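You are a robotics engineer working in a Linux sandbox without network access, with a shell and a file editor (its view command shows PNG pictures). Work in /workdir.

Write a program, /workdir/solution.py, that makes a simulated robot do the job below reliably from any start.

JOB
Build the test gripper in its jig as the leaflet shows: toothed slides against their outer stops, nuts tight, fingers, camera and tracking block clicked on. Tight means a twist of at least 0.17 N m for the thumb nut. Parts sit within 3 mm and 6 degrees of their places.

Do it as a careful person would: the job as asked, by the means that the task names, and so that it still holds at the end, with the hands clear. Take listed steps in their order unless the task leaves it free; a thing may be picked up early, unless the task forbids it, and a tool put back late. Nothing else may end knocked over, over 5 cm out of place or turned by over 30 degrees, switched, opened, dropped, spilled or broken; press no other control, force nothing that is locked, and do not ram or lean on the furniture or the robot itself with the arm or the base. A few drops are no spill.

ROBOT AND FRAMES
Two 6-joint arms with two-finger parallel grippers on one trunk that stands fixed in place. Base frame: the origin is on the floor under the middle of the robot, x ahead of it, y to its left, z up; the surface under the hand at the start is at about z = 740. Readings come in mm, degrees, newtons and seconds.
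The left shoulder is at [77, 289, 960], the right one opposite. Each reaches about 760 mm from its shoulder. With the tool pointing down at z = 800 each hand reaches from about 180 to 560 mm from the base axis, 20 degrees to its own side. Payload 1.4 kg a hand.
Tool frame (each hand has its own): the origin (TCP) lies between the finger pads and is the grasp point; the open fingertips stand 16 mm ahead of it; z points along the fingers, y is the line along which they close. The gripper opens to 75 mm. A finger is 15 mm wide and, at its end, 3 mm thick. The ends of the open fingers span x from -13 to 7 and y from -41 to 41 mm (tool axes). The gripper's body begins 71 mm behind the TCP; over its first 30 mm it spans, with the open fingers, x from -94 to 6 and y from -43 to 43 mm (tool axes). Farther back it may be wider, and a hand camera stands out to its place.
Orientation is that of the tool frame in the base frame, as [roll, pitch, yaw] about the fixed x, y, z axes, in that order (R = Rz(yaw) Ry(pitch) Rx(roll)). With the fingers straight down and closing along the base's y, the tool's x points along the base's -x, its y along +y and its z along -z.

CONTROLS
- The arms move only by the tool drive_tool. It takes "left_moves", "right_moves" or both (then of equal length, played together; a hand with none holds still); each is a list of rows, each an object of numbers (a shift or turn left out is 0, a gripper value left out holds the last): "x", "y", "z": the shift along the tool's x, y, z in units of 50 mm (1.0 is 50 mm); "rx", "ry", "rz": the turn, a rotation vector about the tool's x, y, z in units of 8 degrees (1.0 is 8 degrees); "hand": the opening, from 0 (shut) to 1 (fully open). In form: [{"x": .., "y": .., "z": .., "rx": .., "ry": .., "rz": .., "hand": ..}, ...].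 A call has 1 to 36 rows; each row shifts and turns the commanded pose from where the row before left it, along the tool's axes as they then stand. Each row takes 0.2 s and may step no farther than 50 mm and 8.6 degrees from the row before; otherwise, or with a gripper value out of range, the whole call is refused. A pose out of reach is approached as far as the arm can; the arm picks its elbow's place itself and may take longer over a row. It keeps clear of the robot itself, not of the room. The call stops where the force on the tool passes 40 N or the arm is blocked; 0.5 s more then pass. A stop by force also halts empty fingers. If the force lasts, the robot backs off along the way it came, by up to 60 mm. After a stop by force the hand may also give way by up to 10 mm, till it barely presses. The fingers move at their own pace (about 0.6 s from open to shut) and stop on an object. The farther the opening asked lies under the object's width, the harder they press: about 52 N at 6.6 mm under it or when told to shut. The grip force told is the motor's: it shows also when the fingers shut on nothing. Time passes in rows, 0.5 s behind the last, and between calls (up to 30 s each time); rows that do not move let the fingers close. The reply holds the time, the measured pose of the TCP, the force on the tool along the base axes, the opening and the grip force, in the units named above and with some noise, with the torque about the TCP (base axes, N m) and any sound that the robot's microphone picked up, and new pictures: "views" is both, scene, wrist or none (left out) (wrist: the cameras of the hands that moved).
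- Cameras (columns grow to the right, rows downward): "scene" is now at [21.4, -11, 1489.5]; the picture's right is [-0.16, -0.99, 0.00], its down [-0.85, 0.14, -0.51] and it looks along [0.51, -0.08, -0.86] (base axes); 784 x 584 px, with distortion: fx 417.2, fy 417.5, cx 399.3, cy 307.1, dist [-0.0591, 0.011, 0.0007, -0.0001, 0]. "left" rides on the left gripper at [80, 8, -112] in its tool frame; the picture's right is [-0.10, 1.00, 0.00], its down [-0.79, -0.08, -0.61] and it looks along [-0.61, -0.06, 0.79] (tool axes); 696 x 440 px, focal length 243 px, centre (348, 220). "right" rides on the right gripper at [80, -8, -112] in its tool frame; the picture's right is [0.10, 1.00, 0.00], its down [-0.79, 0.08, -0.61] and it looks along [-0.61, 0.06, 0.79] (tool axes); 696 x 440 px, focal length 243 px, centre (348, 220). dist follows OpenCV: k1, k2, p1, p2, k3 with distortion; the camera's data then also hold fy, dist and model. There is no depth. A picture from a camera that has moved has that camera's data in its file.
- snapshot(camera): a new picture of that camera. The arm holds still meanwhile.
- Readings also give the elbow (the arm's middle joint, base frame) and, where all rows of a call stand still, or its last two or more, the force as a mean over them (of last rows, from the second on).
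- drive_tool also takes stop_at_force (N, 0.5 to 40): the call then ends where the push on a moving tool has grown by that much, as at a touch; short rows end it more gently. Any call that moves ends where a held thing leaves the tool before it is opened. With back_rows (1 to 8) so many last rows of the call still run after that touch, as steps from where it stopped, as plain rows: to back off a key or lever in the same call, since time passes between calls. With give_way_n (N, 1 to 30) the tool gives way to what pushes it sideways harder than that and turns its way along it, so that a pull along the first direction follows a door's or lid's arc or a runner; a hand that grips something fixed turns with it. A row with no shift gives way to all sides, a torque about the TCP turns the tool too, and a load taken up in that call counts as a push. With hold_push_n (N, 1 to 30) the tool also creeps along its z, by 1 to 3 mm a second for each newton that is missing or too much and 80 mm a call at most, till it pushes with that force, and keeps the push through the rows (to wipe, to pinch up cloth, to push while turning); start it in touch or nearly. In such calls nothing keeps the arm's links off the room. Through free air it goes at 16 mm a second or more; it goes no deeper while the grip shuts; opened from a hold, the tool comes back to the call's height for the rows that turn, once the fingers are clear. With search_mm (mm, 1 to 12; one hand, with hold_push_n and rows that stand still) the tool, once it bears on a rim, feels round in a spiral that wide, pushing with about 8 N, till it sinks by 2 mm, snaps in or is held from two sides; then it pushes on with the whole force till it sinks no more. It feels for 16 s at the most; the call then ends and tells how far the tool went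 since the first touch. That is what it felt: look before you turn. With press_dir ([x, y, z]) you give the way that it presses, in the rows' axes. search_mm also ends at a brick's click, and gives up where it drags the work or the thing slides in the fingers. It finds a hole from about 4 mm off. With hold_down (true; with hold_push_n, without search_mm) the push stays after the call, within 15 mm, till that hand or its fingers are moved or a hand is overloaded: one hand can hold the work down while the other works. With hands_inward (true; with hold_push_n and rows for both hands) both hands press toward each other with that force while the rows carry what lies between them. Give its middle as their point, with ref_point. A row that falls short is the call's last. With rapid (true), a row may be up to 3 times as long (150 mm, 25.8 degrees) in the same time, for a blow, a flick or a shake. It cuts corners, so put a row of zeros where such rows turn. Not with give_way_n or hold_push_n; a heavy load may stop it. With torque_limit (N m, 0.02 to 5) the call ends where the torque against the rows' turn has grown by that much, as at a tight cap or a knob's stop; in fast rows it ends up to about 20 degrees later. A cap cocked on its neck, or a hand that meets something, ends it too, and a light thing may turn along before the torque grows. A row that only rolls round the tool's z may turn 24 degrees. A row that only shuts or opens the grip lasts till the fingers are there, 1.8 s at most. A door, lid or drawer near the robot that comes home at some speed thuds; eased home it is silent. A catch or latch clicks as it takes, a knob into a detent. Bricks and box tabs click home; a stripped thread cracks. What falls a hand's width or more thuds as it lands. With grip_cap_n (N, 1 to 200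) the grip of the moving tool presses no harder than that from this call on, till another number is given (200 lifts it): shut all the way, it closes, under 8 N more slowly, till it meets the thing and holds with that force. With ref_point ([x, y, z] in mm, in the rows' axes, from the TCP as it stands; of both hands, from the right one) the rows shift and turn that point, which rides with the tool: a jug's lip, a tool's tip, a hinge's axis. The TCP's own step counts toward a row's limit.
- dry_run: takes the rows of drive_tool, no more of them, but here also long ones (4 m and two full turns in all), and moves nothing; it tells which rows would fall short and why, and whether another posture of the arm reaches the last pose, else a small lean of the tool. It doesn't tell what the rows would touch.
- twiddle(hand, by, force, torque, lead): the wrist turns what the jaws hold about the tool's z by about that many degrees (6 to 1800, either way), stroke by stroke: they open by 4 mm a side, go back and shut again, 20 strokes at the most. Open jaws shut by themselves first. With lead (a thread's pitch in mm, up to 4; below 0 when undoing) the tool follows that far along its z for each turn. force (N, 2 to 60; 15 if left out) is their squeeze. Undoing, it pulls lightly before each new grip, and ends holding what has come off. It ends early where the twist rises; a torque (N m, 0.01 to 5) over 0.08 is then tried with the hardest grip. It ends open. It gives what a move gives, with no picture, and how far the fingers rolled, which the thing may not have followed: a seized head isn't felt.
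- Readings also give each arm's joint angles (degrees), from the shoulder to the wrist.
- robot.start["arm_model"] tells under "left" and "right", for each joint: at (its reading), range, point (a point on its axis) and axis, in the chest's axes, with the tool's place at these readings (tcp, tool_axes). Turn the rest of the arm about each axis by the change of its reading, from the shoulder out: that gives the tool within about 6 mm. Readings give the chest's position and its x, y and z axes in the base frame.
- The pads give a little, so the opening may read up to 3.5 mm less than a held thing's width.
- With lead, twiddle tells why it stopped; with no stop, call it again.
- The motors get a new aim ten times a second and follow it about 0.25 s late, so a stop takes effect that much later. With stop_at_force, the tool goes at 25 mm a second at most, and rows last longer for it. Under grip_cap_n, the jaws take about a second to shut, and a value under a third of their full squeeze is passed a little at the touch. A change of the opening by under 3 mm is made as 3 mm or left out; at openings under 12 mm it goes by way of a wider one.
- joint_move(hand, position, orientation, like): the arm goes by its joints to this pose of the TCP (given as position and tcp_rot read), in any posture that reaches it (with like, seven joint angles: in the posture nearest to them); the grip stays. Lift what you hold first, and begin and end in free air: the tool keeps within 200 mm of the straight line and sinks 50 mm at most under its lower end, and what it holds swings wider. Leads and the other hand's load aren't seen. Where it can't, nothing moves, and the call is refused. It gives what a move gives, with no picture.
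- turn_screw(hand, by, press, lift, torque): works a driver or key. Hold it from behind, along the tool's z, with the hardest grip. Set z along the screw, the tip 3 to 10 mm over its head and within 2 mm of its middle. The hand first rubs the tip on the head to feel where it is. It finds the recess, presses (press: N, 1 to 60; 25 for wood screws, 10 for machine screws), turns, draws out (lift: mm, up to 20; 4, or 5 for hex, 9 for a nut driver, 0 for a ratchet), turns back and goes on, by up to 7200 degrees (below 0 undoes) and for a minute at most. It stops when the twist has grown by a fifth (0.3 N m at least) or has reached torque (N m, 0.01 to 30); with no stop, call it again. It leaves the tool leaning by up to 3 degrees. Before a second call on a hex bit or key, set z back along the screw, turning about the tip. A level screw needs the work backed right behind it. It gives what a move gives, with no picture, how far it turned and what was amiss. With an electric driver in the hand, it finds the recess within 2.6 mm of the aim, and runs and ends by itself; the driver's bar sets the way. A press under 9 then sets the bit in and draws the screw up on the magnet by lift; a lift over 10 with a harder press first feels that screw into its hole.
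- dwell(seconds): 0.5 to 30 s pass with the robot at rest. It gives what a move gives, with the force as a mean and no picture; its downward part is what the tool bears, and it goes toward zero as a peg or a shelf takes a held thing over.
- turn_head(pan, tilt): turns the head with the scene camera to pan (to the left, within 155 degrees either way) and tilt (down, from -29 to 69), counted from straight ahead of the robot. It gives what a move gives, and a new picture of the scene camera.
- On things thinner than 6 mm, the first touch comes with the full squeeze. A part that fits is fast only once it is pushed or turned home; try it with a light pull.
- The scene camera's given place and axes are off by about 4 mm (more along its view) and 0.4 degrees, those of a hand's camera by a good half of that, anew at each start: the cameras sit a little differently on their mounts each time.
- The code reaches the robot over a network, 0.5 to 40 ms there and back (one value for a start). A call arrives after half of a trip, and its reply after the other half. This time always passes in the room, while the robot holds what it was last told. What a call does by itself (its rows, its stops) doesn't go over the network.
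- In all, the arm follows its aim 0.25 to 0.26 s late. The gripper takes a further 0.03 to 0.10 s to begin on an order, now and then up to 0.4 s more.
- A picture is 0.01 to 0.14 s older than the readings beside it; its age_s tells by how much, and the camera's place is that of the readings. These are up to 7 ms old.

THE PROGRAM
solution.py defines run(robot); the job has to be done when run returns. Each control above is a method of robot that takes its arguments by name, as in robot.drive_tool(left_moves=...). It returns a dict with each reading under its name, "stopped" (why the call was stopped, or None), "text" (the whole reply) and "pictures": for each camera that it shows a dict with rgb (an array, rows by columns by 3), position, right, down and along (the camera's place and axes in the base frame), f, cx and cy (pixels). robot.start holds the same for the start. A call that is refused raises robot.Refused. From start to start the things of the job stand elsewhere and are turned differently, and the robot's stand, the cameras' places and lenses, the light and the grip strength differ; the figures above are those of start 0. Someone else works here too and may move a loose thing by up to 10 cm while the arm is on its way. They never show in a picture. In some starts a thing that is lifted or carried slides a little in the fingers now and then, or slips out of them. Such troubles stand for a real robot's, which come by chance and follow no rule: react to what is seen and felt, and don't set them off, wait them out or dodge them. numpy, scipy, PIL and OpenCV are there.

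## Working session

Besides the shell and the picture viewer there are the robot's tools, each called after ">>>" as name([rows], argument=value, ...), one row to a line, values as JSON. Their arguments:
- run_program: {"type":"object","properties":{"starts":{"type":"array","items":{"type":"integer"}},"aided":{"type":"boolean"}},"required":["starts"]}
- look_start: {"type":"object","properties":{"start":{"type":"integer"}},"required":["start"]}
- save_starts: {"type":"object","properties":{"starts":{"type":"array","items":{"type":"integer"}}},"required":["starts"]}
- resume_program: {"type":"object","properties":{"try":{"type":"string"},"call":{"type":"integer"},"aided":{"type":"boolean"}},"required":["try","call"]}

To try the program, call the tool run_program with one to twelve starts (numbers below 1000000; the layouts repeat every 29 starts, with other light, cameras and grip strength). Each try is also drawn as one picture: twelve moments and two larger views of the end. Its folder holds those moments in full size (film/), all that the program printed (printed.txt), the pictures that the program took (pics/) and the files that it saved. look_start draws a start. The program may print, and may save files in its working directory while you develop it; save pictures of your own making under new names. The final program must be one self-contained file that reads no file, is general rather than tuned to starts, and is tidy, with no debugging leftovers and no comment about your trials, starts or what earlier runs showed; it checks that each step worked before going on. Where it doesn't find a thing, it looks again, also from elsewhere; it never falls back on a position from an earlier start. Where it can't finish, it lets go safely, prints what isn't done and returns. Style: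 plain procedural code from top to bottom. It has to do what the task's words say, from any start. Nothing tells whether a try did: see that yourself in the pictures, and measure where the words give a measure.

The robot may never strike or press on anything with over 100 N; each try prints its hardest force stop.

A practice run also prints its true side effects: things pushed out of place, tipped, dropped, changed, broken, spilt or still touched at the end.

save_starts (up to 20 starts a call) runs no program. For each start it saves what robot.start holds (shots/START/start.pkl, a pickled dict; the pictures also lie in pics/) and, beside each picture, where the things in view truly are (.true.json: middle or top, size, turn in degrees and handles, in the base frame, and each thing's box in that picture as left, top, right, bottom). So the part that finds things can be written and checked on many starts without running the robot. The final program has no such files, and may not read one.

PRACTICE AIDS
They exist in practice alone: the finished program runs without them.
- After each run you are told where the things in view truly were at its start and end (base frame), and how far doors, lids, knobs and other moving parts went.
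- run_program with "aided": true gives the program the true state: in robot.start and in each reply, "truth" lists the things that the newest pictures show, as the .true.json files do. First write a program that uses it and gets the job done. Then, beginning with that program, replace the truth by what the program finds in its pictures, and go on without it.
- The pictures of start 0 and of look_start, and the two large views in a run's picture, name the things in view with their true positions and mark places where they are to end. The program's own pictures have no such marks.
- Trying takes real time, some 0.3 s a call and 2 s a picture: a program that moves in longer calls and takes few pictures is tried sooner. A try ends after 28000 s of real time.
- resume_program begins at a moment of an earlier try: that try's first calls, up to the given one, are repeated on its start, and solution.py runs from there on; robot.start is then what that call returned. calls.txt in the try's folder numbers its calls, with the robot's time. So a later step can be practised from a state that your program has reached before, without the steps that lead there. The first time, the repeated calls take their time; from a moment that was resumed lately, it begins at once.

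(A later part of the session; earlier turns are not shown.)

```bash
cd /workdir; ./tr 077 160 | tail -40; grep -E "PRINT|plan|TEXT" runs/077_start290000/out.txt | tail -60
```

```text
s15 [916 t1704]   slide True [ 0.07 -0.39  0.54  0.3  -0.09 -0.32]
s15 [916 t1704] The gripper is built.
== 077_start406004
s15 [798 t1468]   slide True [-0.75 -0.41  0.3  -0.17  0.08  0.15]
s15 [801 t1477]   slide True [-0.04 -0.25  0.62  0.29  0.05 -0.23]
s15 [801 t1477] The gripper is built.
== 077_start464005
s2 [128 t254] the deck is not where it was.
s15 [966 t1713]   slide True [-0.63 -0.11  0.33 -0.08  0.15  0.32]
s15 [969 t1722]   slide True [-1.48  0.    0.5  -0.11 -0.13 -0.45]
s15 [985 t1758]   slide True [ 0.72 -0.02  0.5  -0.1  -0.13 -0.45]
s15 [985 t1758] The gripper is built.
== 077_start493006
s0 [70 t170] the left arm was stopped: stopped in row 5 (left hand): the held thing left the tool
s14 [848 t1604] the tip is not where it was.
s15 [888 t1669]   slide True [-1.28 -0.1   0.47 -0.15 -0.1   0.26]
s15 [900 t1690]   slide True [ 0.53 -0.09  0.47 -0.15 -0.1   0.26]
s15 [903 t1699]   slide True [-0.43 -0.19  0.66  0.25 -0.11 -0.24]
s15 [903 t1699] The gripper is built.
== 077_start522007
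s15 [840 t1558]   slide True [-1.14  0.11  0.25 -0.49 -0.12  0.26]
s15 [854 t1586]   slide True [ 0.51  0.13  0.26 -0.47 -0.12  0.26]
s15 [857 t1595]   slide True [ 0.13 -0.37  0.52  0.5   0.03 -0.39]
s15 [857 t1595] The gripper is built.
== 077_start551008
s6 [233 t417] the jaws did not close on the cover as planned.
s12 [796 t1543] the finger is not where it was.
s15 [930 t1775]   slide True [-0.71  0.14  0.36 -0.32  0.04 -0.18]
s15 [933 t1784]   slide True [-0.82 -0.41  0.76  0.48 -0.21 -0.28]
s15 [933 t1784] The gripper is built.
== 077_start580024
s11 [698 t1287] the right arm was stopped: stopped in row 25 (right hand): the held thing left the tool
s15 [882 t1596]   slide True [-0.52 -0.25  0.04 -0.55  0.04  0.15]
s15 [885 t1605]   slide True [-1.53 -0.55  0.45  0.16  0.12 -0.39]
s15 [903 t1644]   slide True [ 0.31 -0.58  0.45  0.17  0.12 -0.4 ]
s15 [903 t1644] The gripper is built.
== 077_start986028
s15 [933 t1695]   slide True [-0.3   0.21  0.39 -0.64 -0.03 -0.23]
s15 [936 t1704]   slide True [ 0.24 -0.42  0.68  0.38  0.05 -0.4 ]
s15 [936 t1704] The gripper is built.
[58 t160 r223] servo plan right seat cost 44.1 w 22 40 40 grip [10.  0. 26.] tcp [16.8  -0.   34.78] lean 30 q [ 19.  57.  62.  46.  60. -65.]
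[82 t192 r244] PRINT The servo is in place.
[84 t197 r248] driver card plan right seat cost 34.1 w 8 26 20 grip [ 0.  0. 31.] tcp [ 0.   -6.8  39.78] lean 30 q [ 31.  51.  76.  23. 104.  30.]
[104 t221 r264] PRINT The driver card is in place.
[106 t226 r266] guide deck plan left seat cost 42.5 w 20 38 38 grip [ 0. 38. 15.] tcp [-0.   47.39 20.92] lean 50 q [ 48.  55.  77.   9. 126.  36.]
[128 t257 r286] PRINT The guide deck is in place.
[132 t268 r292] pinion plan right seat cost 40.8 w 14 32 32 grip [ 0.   0.  18.5] tcp [-8.22  0.   25.96] lean 40 q [ 30.  40.  94.   6. 108.  27.]
[155 t301 r309] PRINT The pinion is in place.
[157 t306 r314] left slide plan right seat cost 37.8 w 9.9 27.9 27.9 grip [ 0.  0. 25.] tcp [-0.    6.8  33.78] lean 30 q [ 32.  49.  70.  30. 104.  31.]
[177 t331 r331] PRINT The left slide is in place.
[179 t336 r334] right slide plan right seat cost 35.1 w 9.9 27.9 27.9 grip [ 0.  0. 25.] tcp [ 2.7   0.   32.68] lean 30 q [  8.  54.  71.  47.  59. 102.]
[205 t369 r354] PRINT The right slide is in place.
[207 t373 r357] cover plan right seat cost 41.0 w 22.7 40.7 40.7 grip [ 0.  0. 15.] tcp [-3.4  -5.89 23.78] lean 30 q [ 30.  52.  65.  43. 115.  60.]
[237 t417 r387] PRINT The cover is in place.
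[239 t422 r394] far thumb nut plan right seat cost 35.3 w 25 43 43 grip [ 0.   0.  11.5] tcp [-6.57  1.76 20.28] lean 30 q [23. 51. 69. 26. 85. -3.]
[426 t781 r631] PRINT The far thumb nut is in place.
[428 t786 r634] near thumb nut plan right seat cost 30.8 w 25 43 43 grip [ 0.   0.  11.5] tcp [ 0.  -1.5 19.5] lean 0 q [  32.   53.   63.   60.   89. -100.]
[563 t1084 r854] PRINT The near thumb nut is in place.
[580 t1114 r873] tracking block plan left seat cost 46.8 w 24.0 42.0 42.0 grip [ 0.  0. 13.] tcp [-9.39  0.   18.92] lean 50 q [ 22.  63.  59.  34.  45. -58.]
[606 t1155 r899]   TEXT None ['heard: snap']
[610 t1159 r903] PRINT The tracking block is in place.
[612 t1164 r905] wrist camera plan right seat cost 39.5 w 24 42 42 grip [ 0.   0.  12.5] tcp [-0.    5.92 21.89] lean 40 q [ 1. 59. 74. 42. 48. 95.]
[615 t1169 r906] PRINT Trouble: the camera is not where it was.
[619 t1175 r912] wrist camera plan right seat cost 61.3 w 24 42 42 grip [ 0.   0.  12.5] tcp [-0.    5.92 21.89] lean 40 q [ 1. 59. 74. 42. 48. 95.]
[644 t1211 r938]   TEXT None ['heard: snap']
[648 t1214 r941] PRINT The wrist camera is in place.
[650 t1218 r948] left finger plan right regrasp cost 57.5 w 18.2 36.2 36.2 grip [0.  0.  8.5] tcp [-0.   13.53  4.59] lean 10 q [ 45.  41.  99.  26.  86. -12.]
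[672 t1254 r966] left finger plan left seat cost 48.8 w 8.1 26.1 26.1 grip [-9.  0. 44.] tcp [-9.   12.87 49.7 ] lean 61 q [ 45.  46.  87.  -5. 128.  26.]
[693 t1293 r991]   TEXT None ['heard: snap']
[697 t1297 r994] PRINT The left finger is in place.
[699 t1302 r997] right finger plan right regrasp cost 63.5 w 8.1 26.1 26.1 grip [-9.  3. 44.] tcp [-9.   10.46 52.22] lean 50 q [ 30.  52. 102.  54. 130. -45.]
[716 t1330 r1009] right finger plan right seat cost 33.9 w 8.1 26.1 26.1 grip [-9.  0. 44.] tcp [-9.   -6.8  52.78] lean 31 q [ 25.  39.  82.  27. 102.  26.]
[736 t1359 r1031]   TEXT None ['heard: snap']
[740 t1362 r1035] PRINT The right finger is in place.
[742 t1367 r1037] left fingertip plan right seat cost 50.4 w 22 40 40 grip [ 0.  0. 10.] tcp [11.69 -0.   17.85] lean 50 q [ 17.  50.  67.  40.  41. -62.]
[764 t1397 r1063] PRINT The left fingertip is in place.
[766 t1402 r1066] right fingertip plan right seat cost 50.5 w 22 40 40 grip [ 0.  0. 10.] tcp [-11.69   0.    17.85] lean 50 q [ 10.  47.  71.  44.  40. -69.]
[808 t1464 r1141] PRINT Trouble: the right fingertip does not sit right.
[814 t1474 r1148] right fingertip plan right seat cost 29.3 w 14 32 32 grip [ 0.  0. 10.] tcp [ 0.   -3.3  12.71] lean 30 q [ 25.  41.  79.  29. 102.  26.]
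[845 t1519 r1211] PRINT Trouble: the right fingertip is not seen in its seat.
[921 t1686 r1340] PRINT Trouble: the right fingertip was not found.
[955 t1772 r1405] PRINT Trouble: the right fingertip was not found.
[987 t1859 r1466] PRINT Trouble: the right fingertip was not found.
[1031 t1975 r1540] PRINT Trouble: the right fingertip was not found.
[1060 t2046 r1592] PRINT Trouble: the right fingertip was not found.
[1060 t2046 r1592] PRINT Stopped, as too many tries have failed. Not done: right fingertip, the last check of the slides.
```

```bash
cd /workdir; ls runs/077_start290000 | head -40; cat runs/077_start290000/printed.txt | tail -40
```

```text
calls.txt
ck_s0.pkl
ck_s1.pkl
ck_s10.pkl
ck_s11.pkl
ck_s12.pkl
ck_s13.pkl
ck_s14.pkl
ck_s2.pkl
ck_s3.pkl
ck_s4.pkl
ck_s5.pkl
ck_s6.pkl
ck_s7.pkl
ck_s8.pkl
ck_s9.pkl
film
film.png
out.txt
pics
printed.txt
solution.py
v0007.pkl
v0009.pkl
v0011.pkl
v0013.pkl
v0015.pkl
v0017.pkl
v0021.pkl
v0023.pkl
v0025.pkl
v0027.pkl
v0029.pkl
v0031.pkl
v0033.pkl
v0035.pkl
v0037.pkl
v0039.pkl
v0041.pkl
v0043.pkl
```

```bash
cd /workdir; awk -F'[][ ]' '{n=$2+0} n>=764 && n<=860' runs/077_start290000/out.txt | cut -c1-230 | head -150
```

```text
[764 t1397 r1063]   look right deck56 cove66 fing80 fing64 bloc89 tip82 nut78 nut77 
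[764 t1397 r1063]   seated? True [-0.98  0.29 -0.03 -0.32  0.71 -0.23]
[764 t1397 r1063] PRINT The left fingertip is in place.
[764 t1397 r1063] CHECKPOINT s14 call 764
[766 t1402 r1065]   look scene  
[766 t1402 r1066]   seated? True [   9.99 -124.72 -103.42   -0.64   -0.75  -33.68]
[766 t1402 r1066] right fingertip plan right seat cost 50.5 w 22 40 40 grip [ 0.  0. 10.] tcp [-11.69   0.    17.85] lean 50 q [ 10.  47.  71.  44.  40. -69.]
[769 t1408 r1068]   look right hous58 jig49 deck66 cove70 fing82 fing63 came53 tip73 tip85 nut71 
[771 t1411 r1069]   look right hous48 jig55 deck65 cove76 fing79 fing71 came62 tip59 tip72 nut71 
[771 t1411 r1069]   at grasp: miss [-0.08  1.44 -1.67 -0.2  -0.03 -0.16] lag [-0.17 -0.42  0.19  0.16 -0.21 -0.22]
[773 t1414 r1071]   look right hous56 jig57 deck65 cove71 fing86 fing75 tip61 tip88 nut70 
[773 t1414 r1071]   at grasp: miss [ 0.1  -0.53 -0.03  0.1  -0.13 -0.1 ] lag [-0.16 -0.43  0.22  0.11 -0.17 -0.22]
[774 t1416 r1072]   width 20.2 22 52.4
[776 t1417 r1074]   look right hous56 jig53 deck63 cove72 fing68 fing53 came79 tip66 tip83 nut68 
[776 t1417 r1074]   in hand True [-0.19 -0.02 -0.05  0.13  0.04 -0.02] [0.49 0.31 0.26 0.8  0.94 1.05]
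[779 t1422 r1078]   look right hous76 jig87 deck63 cove76 fing80 fing65 came50 bloc85 tip?33 tip!22 nut79 nut81 [8.09, 7.96] 
[781 t1425 r1080]   look right hous76 jig72 deck63 cove75 fing60 came70 tip47 tip!13 nut78 nut76 [6.34, 6.3] 
[781 t1425 r1080]   hover [0. 0.] [ 0.6  -0.24 24.6  -0.15 -0.23 -0.25] [-0.16 -0.53 -0.48  0.39 -0.37 -0.18]
[783 t1426 r1084]    SLID tip [-1.6   0.15 -8.25  0.09  4.73 -0.05] 0.21 0.45
[783 t1426 r1084]   look right hous75 jig75 deck64 cove72 fing63 came62 bloc69 tip!45 nut75 nut73 [6.92, 6.73] 
[783 t1426 r1084]   dip [ 1.15 -1.07 24.21 -0.18 -1.66 -0.45]
[785 t1430 r1091]    SLID tip [-1.3   0.27 -7.69  0.29  3.63 -0.09] 0.23 0.46
[785 t1430 r1092]   look right came69 tip46 fing71 nut77 cove76 nut73 deck67 hous74 fing84 jig73 bloc87 [7.87, 7.98] 
[785 t1430 r1092]   nudged 1 [ 0.91 -3.71 14.72 -0.76  1.96 -0.39]
[787 t1434 r1098]   look right hous79 jig76 deck65 cove74 fing84 fing71 came70 bloc85 tip46 nut78 nut80 
[787 t1434 r1098]   nudged 1.8 [ 1.08 -3.87 14.74 -0.68  1.72 -0.47]
[789 t1437 r1101]    SLID tip [-1.33  0.18 -0.84  0.4   3.45 -0.02] 0.43 0.58
[789 t1437 r1101]   look right hous78 jig83 deck68 cove73 fing65 came59 bloc86 tip58 nut72 nut81 
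[789 t1437 r1102]   hover [0. 0.] [-1.88  0.14 16.09  0.66  3.73  0.32] [-0.16 -0.27 -0.7   0.66 -0.32 -0.41]
[791 t1440 r1104]   look right hous79 jig75 deck67 cove74 fing67 came38 tip47 nut72 nut78 
[791 t1440 r1104]   hover [0. 0.] [-0.44  0.57 17.44  0.51  0.32 -0.25] [-0.16 -0.32 -0.33  0.21 -0.24 -0.02]
[793 t1441 r1106]   look right hous79 jig83 deck65 cove75 fing92 fing61 came58 bloc83 tip48 nut75 nut78 
[793 t1441 r1106]   dip [ 0.6  -2.2  15.11 -0.67 -0.24  0.06]
[795 t1444 r1112]   look right hous76 jig88 deck66 cove76 fing92 fing65 came61 bloc86 tip53 nut75 nut77 
[795 t1444 r1112]   nudged 1 [-0.37 -1.63 13.27 -0.62  0.22 -0.11]
[797 t1448 r1118]   look right hous74 jig79 deck65 cove74 fing91 fing67 came63 bloc89 tip56 nut75 nut76 
[797 t1448 r1118]   nudged 1.8 [-2.63 -1.13  6.32 -0.5   1.16 -0.04]
[799 t1449 r1120]   look right hous67 jig64 deck62 cove75 fing76 fing60 came67 bloc87 tip52 nut74 nut75 
[799 t1449 r1120]   pushed 0 [-2.01 -1.58  5.66 -0.35  0.53  0.07] [ 3.7 -1.8  2. ]
[801 t1453 r1126]   look right hous73 jig71 deck67 cove76 fing71 fing64 came67 tip56 nut75 nut77 
[801 t1453 r1126]   pushed 6 [-2.36 -1.42  4.32 -0.43 -0.09 -0.17] [-1.1 -2.8  2.5]
[803 t1457 r1132]   look right hous75 jig78 deck64 cove76 fing85 fing70 came64 bloc84 tip54 nut76 nut77 
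[803 t1457 r1132]   pushed 8 [-3.12 -1.23  3.33 -0.45  0.59  0.12] [-0.5 -1.6  2.4]
[805 t1461 r1138]   look right hous75 jig77 deck66 cove75 fing96 fing73 came63 tip51 nut77 nut78 
[805 t1461 r1138]   pushed 10 [-3.49 -0.72  2.27 -0.49  1.04  0.26] [-1.9 -0.8  0.6]
[808 t1464 r1141]   look right tip62 came37 fing70 cove67 nut78 nut73 deck64 tip51 hous76 jig80 [6.29, 6.59] 
[808 t1464 r1141]   seated? True [-2.41  0.13  2.57  1.06  0.91  0.01]
[808 t1464 r1141] 
[808 t1464 r1141] PRINT Trouble: the right fingertip does not sit right.
[810 t1469 r1143]   look scene  
[812 t1473 r1146]   look right hous62 jig59 rack?32 deck62 cove65 fing74 fing66 came80 tip88 tip77 nut83 nut80 [8.43, 8.26] 
[814 t1474 r1147]   look right hous56 jig62 deck66 cove69 fing65 fing46 came80 bloc67 tip83 nut85 nut78 
[814 t1474 r1148]   search seat (0.8799134199611592, (0.9731543624161074, 0.9933333333333333), array([-0.12, -0.75,  3.89, -2.73,  4.31, -1.44]))
[814 t1474 r1148]   seated? None [-0.03 -0.78  4.03 -2.9   4.66 -1.56]
[814 t1474 r1148] right fingertip plan right seat cost 29.3 w 14 32 32 grip [ 0.  0. 10.] tcp [ 0.   -3.3  12.71] lean 30 q [ 25.  41.  79.  29. 102.  26.]
[817 t1480 r1150]   look right hous50 jig49 rack60 deck64 cove66 fing76 fing62 came68 bloc78 tip86 tip87 nut78 nut79 
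[819 t1483 r1152]   look right hous52 jig58 rack59 deck67 cove67 fing81 fing73 came72 bloc80 tip83 tip88 nut78 nut81 
[819 t1483 r1152]   at grasp: miss [-0.65 -0.29 -1.13 -0.03  0.55  0.12] lag [ 0.21 -0.29 -0.38  0.51  0.25  0.37]
[821 t1487 r1154]   look right hous53 jig55 rack60 deck64 cove66 fing82 fing71 came72 bloc78 tip83 tip88 nut81 nut82 
[821 t1487 r1154]   at grasp: miss [-0.46  0.09 -0.34  0.07  0.29 -0.04] lag [ 0.19 -0.23 -0.5   0.64  0.27  0.29]
[822 t1489 r1155]   width 13.3 14 51.6
[823 t1490 r1158]   pulled 6.698562563671544
[825 t1492 r1161]   look right tip83 nut!32 fing!21 tip!22 fing!20 cove!19 came?25 deck?40 hous!23 nut?39 bloc47 jig!22 rack53 [4.2, 4.45] 
[825 t1492 r1161]   in hand True [ 0.1  -0.32  0.96  0.23 -0.36  0.23] [0.23 0.42 0.31 0.75 0.81 0.83]
[828 t1495 r1168]   look right tip83 nut!20 fing!12 tip!15 fing!29 cove!21 came!19 deck?12 hous!27 nut!20 bloc?24 jig?28 rack55 [3.37, 3.63] 
[830 t1498 r1175]   look right tip79 nut!25 tip!28 fing!14 fing46 cove!22 came?25 deck?14 hous?16 nut!27 bloc!15 jig?12 rack49 [3.43, 3.73] 
[830 t1498 r1175]   hover [0. 0.] [-4.48  2.35 29.67  1.18  0.8   0.18] [-0.31  0.68 -0.48  0.82  0.17 -0.37]
[832 t1501 r1180]   look right tip80 nut!24 tip!13 fing!14 fing!32 cove!23 came!18 deck?17 hous?17 nut!22 bloc!15 jig?19 rack51 [3.33, 3.45] 
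[832 t1501 r1180]   hover [0. 0.] [-3.44  2.42 29.22  1.4   0.95  0.08] [-0.19 -0.   -0.34  0.4  -0.03 -0.28]
[834 t1504 r1185]   look right tip82 nut!15 fing!19 tip!20 fing!18 cove!17 came!13 deck?22 hous?7 nut!17 bloc!15 jig?23 rack52 [2.95, 3.2] 
[834 t1504 r1185]   hover [0. 0.] [-1.25  0.7  22.2   0.22  0.39 -0.14] [-0.18 -0.1  -0.43  0.42 -0.17 -0.16]
[836 t1507 r1188]   look right tip83 nut!13 fing!17 tip!33 fing!15 cove!15 came!13 deck!12 hous!11 nut!16 bloc!15 jig?24 rack60 [3.05, 3.25] 
[836 t1507 r1188]   hover [0. 0.] [ 0.34 -0.7  20.34  0.14 -0.    0.06] [-0.17 -0.26 -0.2   0.29 -0.17 -0.22]
[838 t1509 r1192]   look right tip81 nut!14 fing!19 tip?41 fing!18 cove!14 came!14 deck?12 hous!16 nut!14 bloc?34 jig?26 rack59 [3.3, 3.62] 
[838 t1509 r1192]   dip [-0.48  1.48 12.48  0.5   0.18 -0.  ]
[840 t1511 r1197]   look right nut!15 tip80 fing!18 tip?41 fing?35 cove!15 came!11 deck?14 hous?15 nut!18 bloc37 jig?15 rack57 [3.36, 3.7] 
[840 t1511 r1197]   pushed 0 [-3.2   6.46  8.01  1.75  0.92 -0.58] [ 0.1 -0.3  0.6]
[842 t1515 r1207]   look right nut!11 tip72 fing?35 tip!27 fing?37 cove!16 came!7 deck!14 hous!17 nut!10 jig?44 bloc49 rack65 [3.92, 4.05] 
[842 t1515 r1207]   pushed 6 [ 1.08  1.43 -3.91  0.07 -0.14 -0.74] [-2.9 -1.4 -0.2]
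[845 t1519 r1211]   look right tip!31 nut!17 fing!15 tip!21 fing!19 cove!15 came!13 deck?25 hous!21 nut!6 bloc?34 jig?34 rack67 [2.74, 3.18] GONE ['tip']
[845 t1519 r1211] 
[845 t1519 r1211] PRINT Trouble: the right fingertip is not seen in its seat.
[848 t1525 r1214]   look scene hous!30 deck?29 cove?34 fing!29 fing!41 came?34 tip!34 nut?35 nut!22 
[850 t1529 r1216]   look right fing!20 came?26 cove?12 deck?21 nut!13 hous?10 jig51 rack68 [1.93, 2.22] 
[850 t1529 r1217]   recognise [603. -38. 750.] 1240 [3 4] -> None 1.1
[852 t1533 r1219]   look right came!20 cove?20 deck?15 hous?35 jig47 rack57 [1.74, 1.93] 
[854 t1535 r1222]   look right hous?17 jig?19 rack57 deck?2 cove?18 fing?22 came!7 nut?3 [1.55, 1.45] 
[856 t1537 r1224]   look right fing!16 cove?15 came!21 deck?13 hous?21 jig?29 rack68 [1.73, 1.82] 
[856 t1537 r1226]   recognise [637. -65. 750.] 579 [3 4] -> None 1.1
[856 t1537 r1228]   recognise [660. -91. 750.] 479 [1 2] -> None 2.0
[856 t1537 r1229]   recognise [ 572. -128.  750.] 448 [2] -> None 0.8
[858 t1544 r1231]   look right fing!20 nut!22 cove!20 nut!9 came!16 deck?10 hous?24 jig?28 rack66 [2.03, 2.15] 
[858 t1544 r1232]   recognise [578. -82. 750.] 718 [3] -> None 0.8
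[858 t1544 r1232]   recognise [ 543. -110.  750.] 312 [4] -> None 0.2
[860 t1547 r1234]   look right hous?19 jig39 rack?44 came?38 [1.48, 1.41] 
```

View /workdir/runs/077_start290000/film.png

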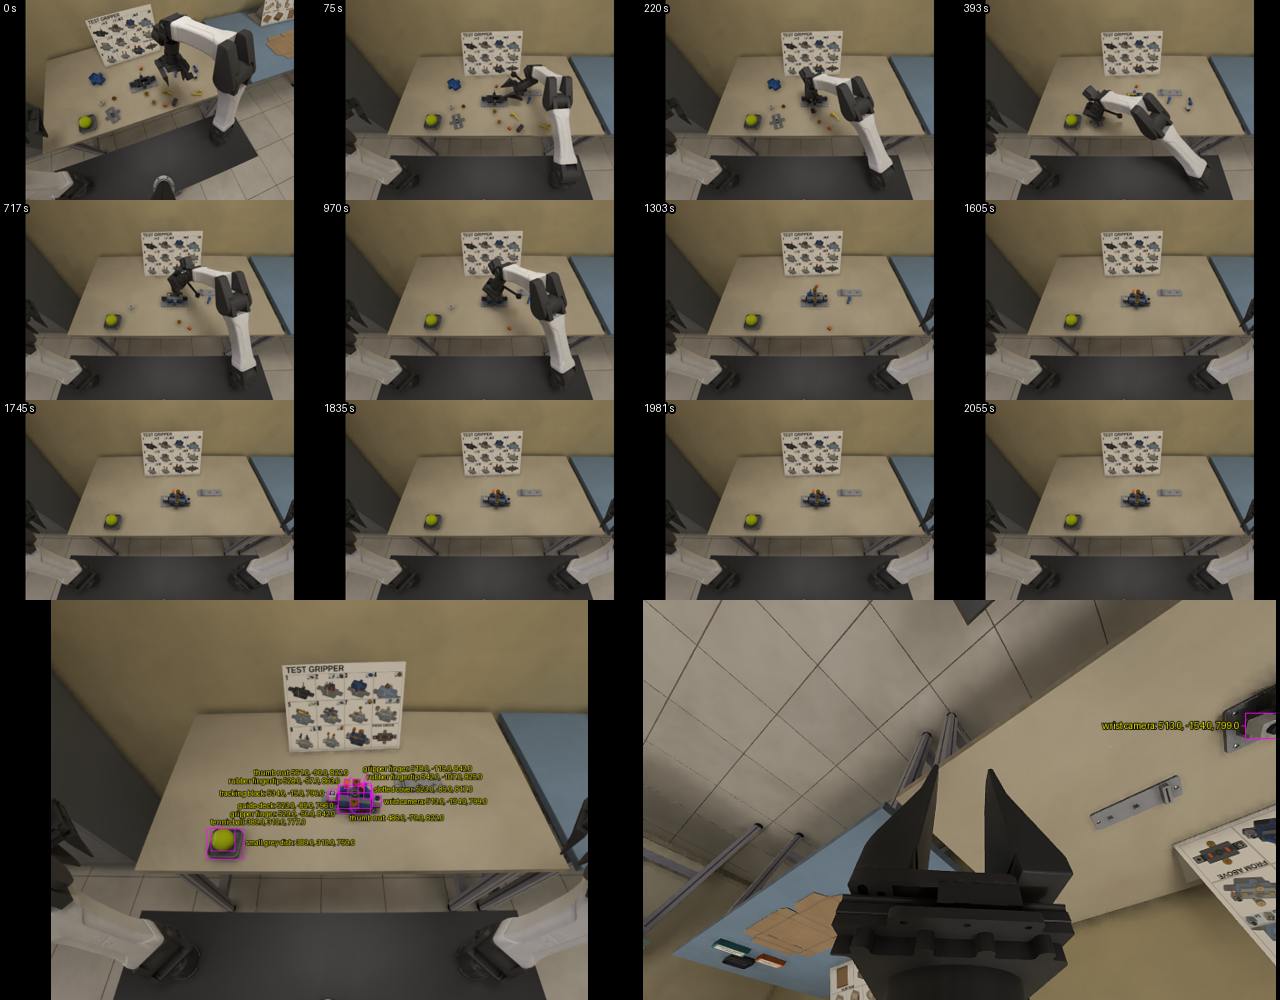

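```bash
cd /workdir; cat src/k_work.py
```

```text
# ---------------------------------------------------------------------------
# Taking hold of a part, setting it down and letting go
# The joints trail their aim by friction. After a run-up they do so alike each time, so it can be allowed for.
# ---------------------------------------------------------------------------

RAKE_PUSH = 5.0


def run_up(hand, near, goal, opening):
    """A joint offset from which every joint comes to near the way it goes on to the goal."""
    q, around = readings_for(hand, near), surroundings(hand)
    back = readings_for(hand, between(near, goal, -1 / gap(near, goal)[0])) - q
    for distance in (15, 25, 35):
        offset = np.where(back > 0, 1, -1) * np.maximum(distance * np.abs(back), 2 * SLACK + 0.3)
        offset = np.clip(q + offset, JOINT_LOW + 1, JOINT_HIGH - 1) - q
        if room_at(hand, q + offset, around, opening, 10.0) > 5:
            break
    return offset


def note_lag(hand, share=0.6):
    arm = ARMS[hand]
    arm["lag"] = share * (arm["q"] - aimed_at(hand)) + (1 - share) * arm.get("lag", 0)


def line_up(hand, near, goal, opening=None):
    """Goes to near on the way to a goal, with a run-up, and notes the lag."""
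    q = readings_for(hand, near)
    ARMS[hand]["run-up"] = run_up(hand, near, goal, opening)
    travel(hand, q + ARMS[hand]["run-up"], opening)
    move(hand, [q], NEAR)
    note_lag(hand, 1)


def close_in(hand, near, goal):
    """Goes back to repeat the run-up, and on through near to the goal."""
    arm, q = ARMS[hand], readings_for(hand, near)
    path = np.vstack([q, q + arm["run-up"], q, straight(hand, near, goal)])
    move(hand, path - arm["lag"], NEAR)


def go_straight(hand, goal, pace=NEAR):
    move(hand, straight(hand, place_of(hand), goal), pace)


def tool_for(thing, T):
    """The pose to ask of a hand so that the part it holds comes to a pose."""
    return T @ inverse(from_twist(ARMS[thing["parent"]]["errors"][JITTER]) @ thing["pose"])


def face(thing, hand, near, goal, opening):
    """Lines a hand up for a part, and makes sure that it is still there, unless shut jaws or the work hide it."""
    before = place_of(thing)
    park(OTHER[hand])
    line_up(hand, near, goal, opening)
    look(hand)
    missing = not thing["seen"] if opening and is_loose(thing) else thing["seen"] is False
    if missing:
        lose(thing)
    if missing or gap(before, place_of(thing))[0] > 6:
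        raise Trouble(f"the {thing['kind']} is not where it was")


def note_handling(thing):
    """Keeps the head camera's last picture from before a kind of part is first moved."""
    WORLD["handled"].setdefault(thing["kind"], WORLD["picture"])


def reach_for(thing, plan):
    """Sets the open jaws round a part."""
    hand, goal = plan["hand"], place_of(thing) @ plan["tool"]
    face(thing, hand, standoff(goal), goal, plan["opening"])
    for allowed in (1.2, 1.6, 2.2, 3.0):
        goal = place_of(thing) @ plan["tool"]
        close_in(hand, standoff(goal), goal)
        note_lag(hand)
        look(hand)
        say('  at grasp: miss',to_twist(inverse(place_of(thing) @ plan["tool"]) @ place_of(hand)),'lag',ARMS[hand]['lag'])
        miss = length((inverse(place_of(thing) @ plan["tool"]) @ place_of(hand))[:3, 3] * [1, 0.7, 1])
        if thing["seen"] is False or miss > 8:
            break
        if miss < allowed:
            return
    raise Trouble(f"the jaws did not get round the {thing['kind']}")


def grip(thing, plan):
    """Shuts the jaws on a part, which they centre and turn square to themselves."""
    hand = plan["hand"]
    note_handling(thing)
    set_jaws(hand, 0)
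    say('  width',ARMS[hand]["opening"],plan["width"],DEV['last'][hand+'_grasp_force'])
    excess = ARMS[hand]["opening"] - plan["width"]
    least, most = (-10, 15) if plan["to"] is None else (-5, 2.5)
    if not least < excess < most or ARMS[hand]["opening"] < 1.5:
        set_jaws(hand, plan["opening"])
        raise Trouble(f"the jaws did not close on the {thing['kind']} as planned")
    hand_over(thing, hand)
    ARMS[hand]["width"] = min(ARMS[hand]["opening"], plan["width"])
    if not -5 < excess < 2.5:
        return loosen(thing, place_of(hand), [2, 2, 2, 6, 6, 6])
    frame = thing["pose"] @ plan["grip"]
    pinched = turn_onto(frame[:3, 1], Y_AXIS) @ frame
    pinched[:3, 3] = frame[:3, 3] * [1, 0, 1]
    if gap(frame, pinched)[1] > 5:
        thing["pose"] = pinched @ inverse(plan["grip"])
        loosen(thing, place_of(hand), [2, 0, 2, 0, 5, 0])
    loosen(thing, place_of(hand), [0.3, 3, 0.3, 4, 1, 4])
    hold_to(thing, plan["grip"], pinched, [50, 0.3, 50, 1.1, 50, 1.1])
    if KINDS[thing["kind"]].get("rolls"):
        loosen(thing, place_of(thing), [0, 0, 0, 0, 0, 6])


def check_hold(thing):
    """Looks at the part in the hand; returns whether it has slid."""
    hand, before = thing["parent"], thing["pose"]
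    look(hand)
    if ARMS[hand]["opening"] < 1.5:
        forget(thing)
    if held_by(hand) is not thing:
        raise Trouble(f"the {thing['kind']} slipped out of the hand")
    if ARMS[hand]["opening"] < ARMS[hand]["width"] - 4:
        ARMS[hand]["width"] = ARMS[hand]["opening"]
        loosen(thing, place_of(hand), [2, 2, 2, 6, 6, 6])
        raise Trouble(f"the jaws have slid to a narrower place on the {thing['kind']}")
    distance, angle = gap(before, thing["pose"])
    if thing["kind"] == "nut" and angle > 3:
        raise Trouble("the nut has turned in the jaws, and its tilt can't be told from above")
    return distance > 1.5 or angle > 1.5


def is_on_work(thing):
    lowest = apply(place_of(thing), thing["shape"]["hull"])[:, 2].min()
    return lowest > TABLE + 15 and length((middle_of(thing) - middle_of(WORLD["housing"]))[:2]) < 90


def pull_lightly(thing, plan):
    """Begins to lift a part off the work, and lets go again if the arm sags as under the weight of all of it."""
    hand, aim, start = plan["hand"], aimed_at(plan["hand"]), place_of(plan["hand"])
    go_straight(hand, shift(z=20) @ start)
    say('  pulled',(place_of(hand) - start)[2, 3])
    if (place_of(hand) - start)[2, 3] < 6:
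        move(hand, [aim], NEAR)
        let_go(hand, plan["opening"])
        lose(thing)
        raise Trouble(f"the {thing['kind']} is caught in the work")


def pick(thing, plan, shunned):
    """Takes a part and lifts it; a grasp that fails is noted among the shunned."""
    hand = plan["hand"]
    shunned.append(plan["tool"])
    reach_for(thing, plan)
    grip(thing, plan)
    lifted_up = shift(z=plan["lift"]) @ place_of(hand)
    if is_on_work(thing):
        pull_lightly(thing, plan)
    shunned.pop()
    go_straight(hand, lifted_up)
    check_hold(thing)
    say('  in hand',thing['seen'],to_twist(plan["tool"] @ thing["pose"]),np.sqrt(np.diag(WORLD['cov'])[thing['slot']]))


def let_go(hand, opening, falls=0.0):
    """Opens the jaws, draws them back and looks at what they held, which may fall by so much."""
    thing = held_by(hand)
    if thing:
        hand_over(thing, None)
        thing.pop("play", None)
        thing["pose"] = shift(z=-falls) @ thing["pose"]
        loosen(thing, np.eye(4), [0.7, 0.7, 0.7 + falls / 3, 1.5, 1.5, 1.5])
    set_jaws(hand, opening)
    go_straight(hand, standoff(place_of(hand)))
    look(hand)


def set_down(thing, T, opening):
    """Stands a held part on the table."""
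    hand = thing["parent"]
    for _ in range(3):
        line_up(hand, tool_for(thing, shift(z=15) @ T), tool_for(thing, T))
        if not check_hold(thing):
            break
    close_in(hand, tool_for(thing, shift(z=15) @ T), tool_for(thing, shift(z=-2.5) @ T))
    let_go(hand, opening)
    if not thing["seen"]:
        lose(thing)


def rake(thing, hand, tool, way):
    """Draws a part over the table with the tips of the shut jaws on its top."""
    face(thing, hand, shift(z=20) @ place_of(thing) @ tool, place_of(thing) @ tool, 0)
    note_handling(thing)
    start = place_of(thing) @ tool
    close_in(hand, shift(z=20) @ start, start)
    path = np.vstack([aimed_at(hand), straight(hand, start, shift(*way) @ start) - ARMS[hand]["lag"]])
    pull = RAKE_PUSH * (0.4 * unit(way) - UP)
    aims = [loaded(hand, q, true_frames(hand, q)[6][:3, 3], pull if i else -RAKE_PUSH * UP) for i, q in enumerate(path)]
    lose(thing)
    move(hand, aims[:1] + aims + [path[-1], raised(hand, path[-1], 30)], NEAR / 2)


# ---------------------------------------------------------------------------
# Fitting a part into its seat
# ---------------------------------------------------------------------------

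HOVER, DIP = 9.0, 6.0  # how far above the work the run-up ends, and how far into it a first try goes
SNAP_PUSHES = (14, 18, 22, 27, 32)
PECKS = [(0, 0), (0, 0), (-1.5, 0), (1.5, 0), (0, 1.2), (0, -1.2), (-3, 0), (3, 0), (-1.5, 1.2), (1.5, -1.2),
         (-1.5, -1.2), (1.5, 1.2)]  # along and across the camera's line of sight, along which it judges worst


def seat_of(step, turn=np.eye(4)):
    return place_of(WORLD["built"][step["on"]]) @ step["seat"] @ turn


def miss_of(thing, step):
    """How a part stands as against the nearest of its seats: a shift and a turn in the seat's axes."""
    return min((to_twist(inverse(seat) @ place_of(thing)) for seat in seat_of(step, alike(step["kind"]))),
               key=lambda twist: length(twist[3:]))


def loaded(hand, q, point, force, torque=(0, 0, 0)):
    """The aim with which an arm that is held at q bears on a point with a force and a torque, in base axes."""
    rates = joint_rates(hand, true_frames(hand, q), point)
    torques = np.degrees(rates[:3].T @ force) / 1000 + rates[3:].T @ torque
    return q + torques * (1 / STIFFNESS + np.maximum(ARMS[hand]["errors"][SAG], 0))


def note_touch():
    """The housing has some play in the jig, and the slides have some along their guides."""
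    loosen(WORLD["housing"], np.eye(4), [0.15, 0.15, 0.02, 0.03, 0.03, 0.1])
    for slide in things_of("slide"):
        if slide["parent"] is WORLD["housing"]:
            loosen(slide, place_of(slide), [0.4, 0, 0, 0, 0, 0])


def press(thing, q, force, wiggle=0.0):
    """Bears down on a held part from an aim, wiggling it round and about its axis. The load is taken off again
    within the call, or the arm would count as blocked."""
    hand, point = thing["parent"], place_of(thing)[:3, 3]
    sways = wiggle * rz(np.arange(0, 720, 90) if wiggle else np.zeros(2))[:, :3, 0]
    twists = 0.03 * wiggle * np.sin(np.arange(len(sways)))
    path = [loaded(hand, q, point, sway - force * UP, twist * UP) for sway, twist in zip(sways, twists)]
    steady = loaded(hand, q, point, -force * UP)
    drive(hand, [steady] + path + [steady, q], CARRY)
    note_touch()


def has_snapped(step):
    return step["snaps"] and WORLD["snapped"]


def enter(thing, step, turn, peck):
    """One try at starting a held part into its seat; returns whether it went in."""
    hand, entry = thing["parent"], step["entry"]
    started = (entry + max(entry - DIP, step["free"])) / 2

    def at(height):
        return tool_for(thing, shift(*peck, height) @ seat_of(step, turn))

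    for allowed in (0.8, 1.0, 1.3, 2.0, 3.0):
        close_in(hand, at(entry + HOVER), at(entry + 4))
        note_lag(hand)
        check_hold(thing)
        say('  hover',peck,miss_of(thing,step),ARMS[hand]['lag'])
        if length((place_of(thing) - shift(*peck) @ seat_of(step))[:2, 3]) < allowed:
            break
    path = straight(hand, place_of(hand), at(entry - DIP)) - ARMS[hand]["lag"]
    move(hand, path, NEAR)
    note_touch()
    check_hold(thing)
    say('  dip',miss_of(thing,step))
    nudge = 5 if thing["shape"]["reach"] < 45 else 3
    for firmness, highest in ((1, np.inf), (1.8, entry - 1)):  # firmly only where it has found the chamfer
        if started < miss_of(thing, step)[2] < highest:
            press(thing, path[-1], firmness * nudge, firmness * 1.5)
            check_hold(thing)
            say('  nudged',firmness,miss_of(thing,step))
    return miss_of(thing, step)[2] < started or has_snapped(step)


def push_home(thing, step, turn, height):
    """Leads a started part down to a height over its seat and pushes it if need be; returns whether it is home."""
    hand = thing["parent"]
    goal = tool_for(thing, shift(z=height - 1) @ seat_of(step, turn))
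    path = straight(hand, place_of(hand), goal) - ARMS[hand]["lag"]
    move(hand, path, NEAR)
    for force in (0, 6) + (SNAP_PUSHES if step["snaps"] else (8, 10)):
        if force:
            press(thing, path[-1], force, 1.5 * (force <= 10))
        check_hold(thing)
        say('  pushed',force,miss_of(thing,step),ARMS[hand]['force'])
        over = miss_of(thing, step)[2] - height
        if WORLD["snapped"] if step["snaps"] else over < (2.5 if force else 1.5):
            return True
        if force > 6 and over > step["free"] + 4:
            break
    return False


def lowest_hold(thing, step, turn, opening):
    """How far over its seat a part has to be let go for the jaws to stay clear of the work."""
    around, widths = thing_shapes(), (ARMS[thing["parent"]]["opening"], opening)
    for height in np.arange(0, step["drop"], 1.0):
        tool = shift(z=height) @ seat_of(step, turn) @ inverse(thing["pose"])
        if all(clearance(jaw_shapes(tool, width), around, 1.0) > 0.7 for width in widths):
            return height
    return step["drop"]


def build_on(thing, step):
    """Notes a part as part of the work."""
    mate = WORLD["built"][step["on"]]
    hand_over(thing, mate)
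    thing.pop("play", None)
    seat = min(step["seat"] @ alike(step["kind"]), key=lambda seat: gap(seat, thing["pose"])[1])
    loosen(thing, np.eye(4), [0.2, 0.2, 0.2 + abs(miss_of(thing, step)[2]), 0.3, 0.3, 0.3])
    hold_to(thing, np.eye(4), seat, [0.3, 0.3, 0.3, 0.4, 0.4, 0.7])
    WORLD["built"][step["label"]] = thing
    note_touch()


def put_in(thing, step, plan):
    """Fits a held part into its seat and lets go of it."""
    hand, turn, jams = thing["parent"], alike(step["kind"])[plan["seat"]], 0
    for _ in range(3):
        near = tool_for(thing, shift(z=step["entry"] + HOVER + 3) @ seat_of(step, turn))
        line_up(hand, near, shift(z=-10) @ near)
        if not check_hold(thing):
            break
    sight = rz(heading((place_of(thing) - place_of(hand) @ CAMERA_MOUNT[hand])[:, 3]))[:2, :2]
    for peck in PECKS:
        if enter(thing, step, turn, sight @ peck):
            if step["kind"] == "nut":
                return let_go(hand, plan["release"])
            height = lowest_hold(thing, step, turn, plan["release"])
            thing["play"] = [0, 0, 3, 0, 0, 0]
            if push_home(thing, step, turn, height):
                if step["snaps"]:
                    build_on(thing, step)
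                return let_go(hand, plan["release"], max(0.0, miss_of(thing, step)[2]))
            go_straight(hand, tool_for(thing, shift(z=step["entry"] + HOVER) @ seat_of(step, turn)))
            del thing["play"]
            jams += 1
            if jams == 3:
                break
    raise Trouble(f"the {step['label']} does not go in")


def snap_on(thing, step, plan):
    """Once a part has been heard to snap on it belongs to the work, whatever comes after, and is never pulled at."""
    WORLD["snapped"] = False
    try:
        put_in(thing, step, plan)
    finally:
        if WORLD["snapped"] and step["label"] not in WORLD["built"]:
            forget(thing)
            THINGS.append(thing)
            build_on(thing, step)
```

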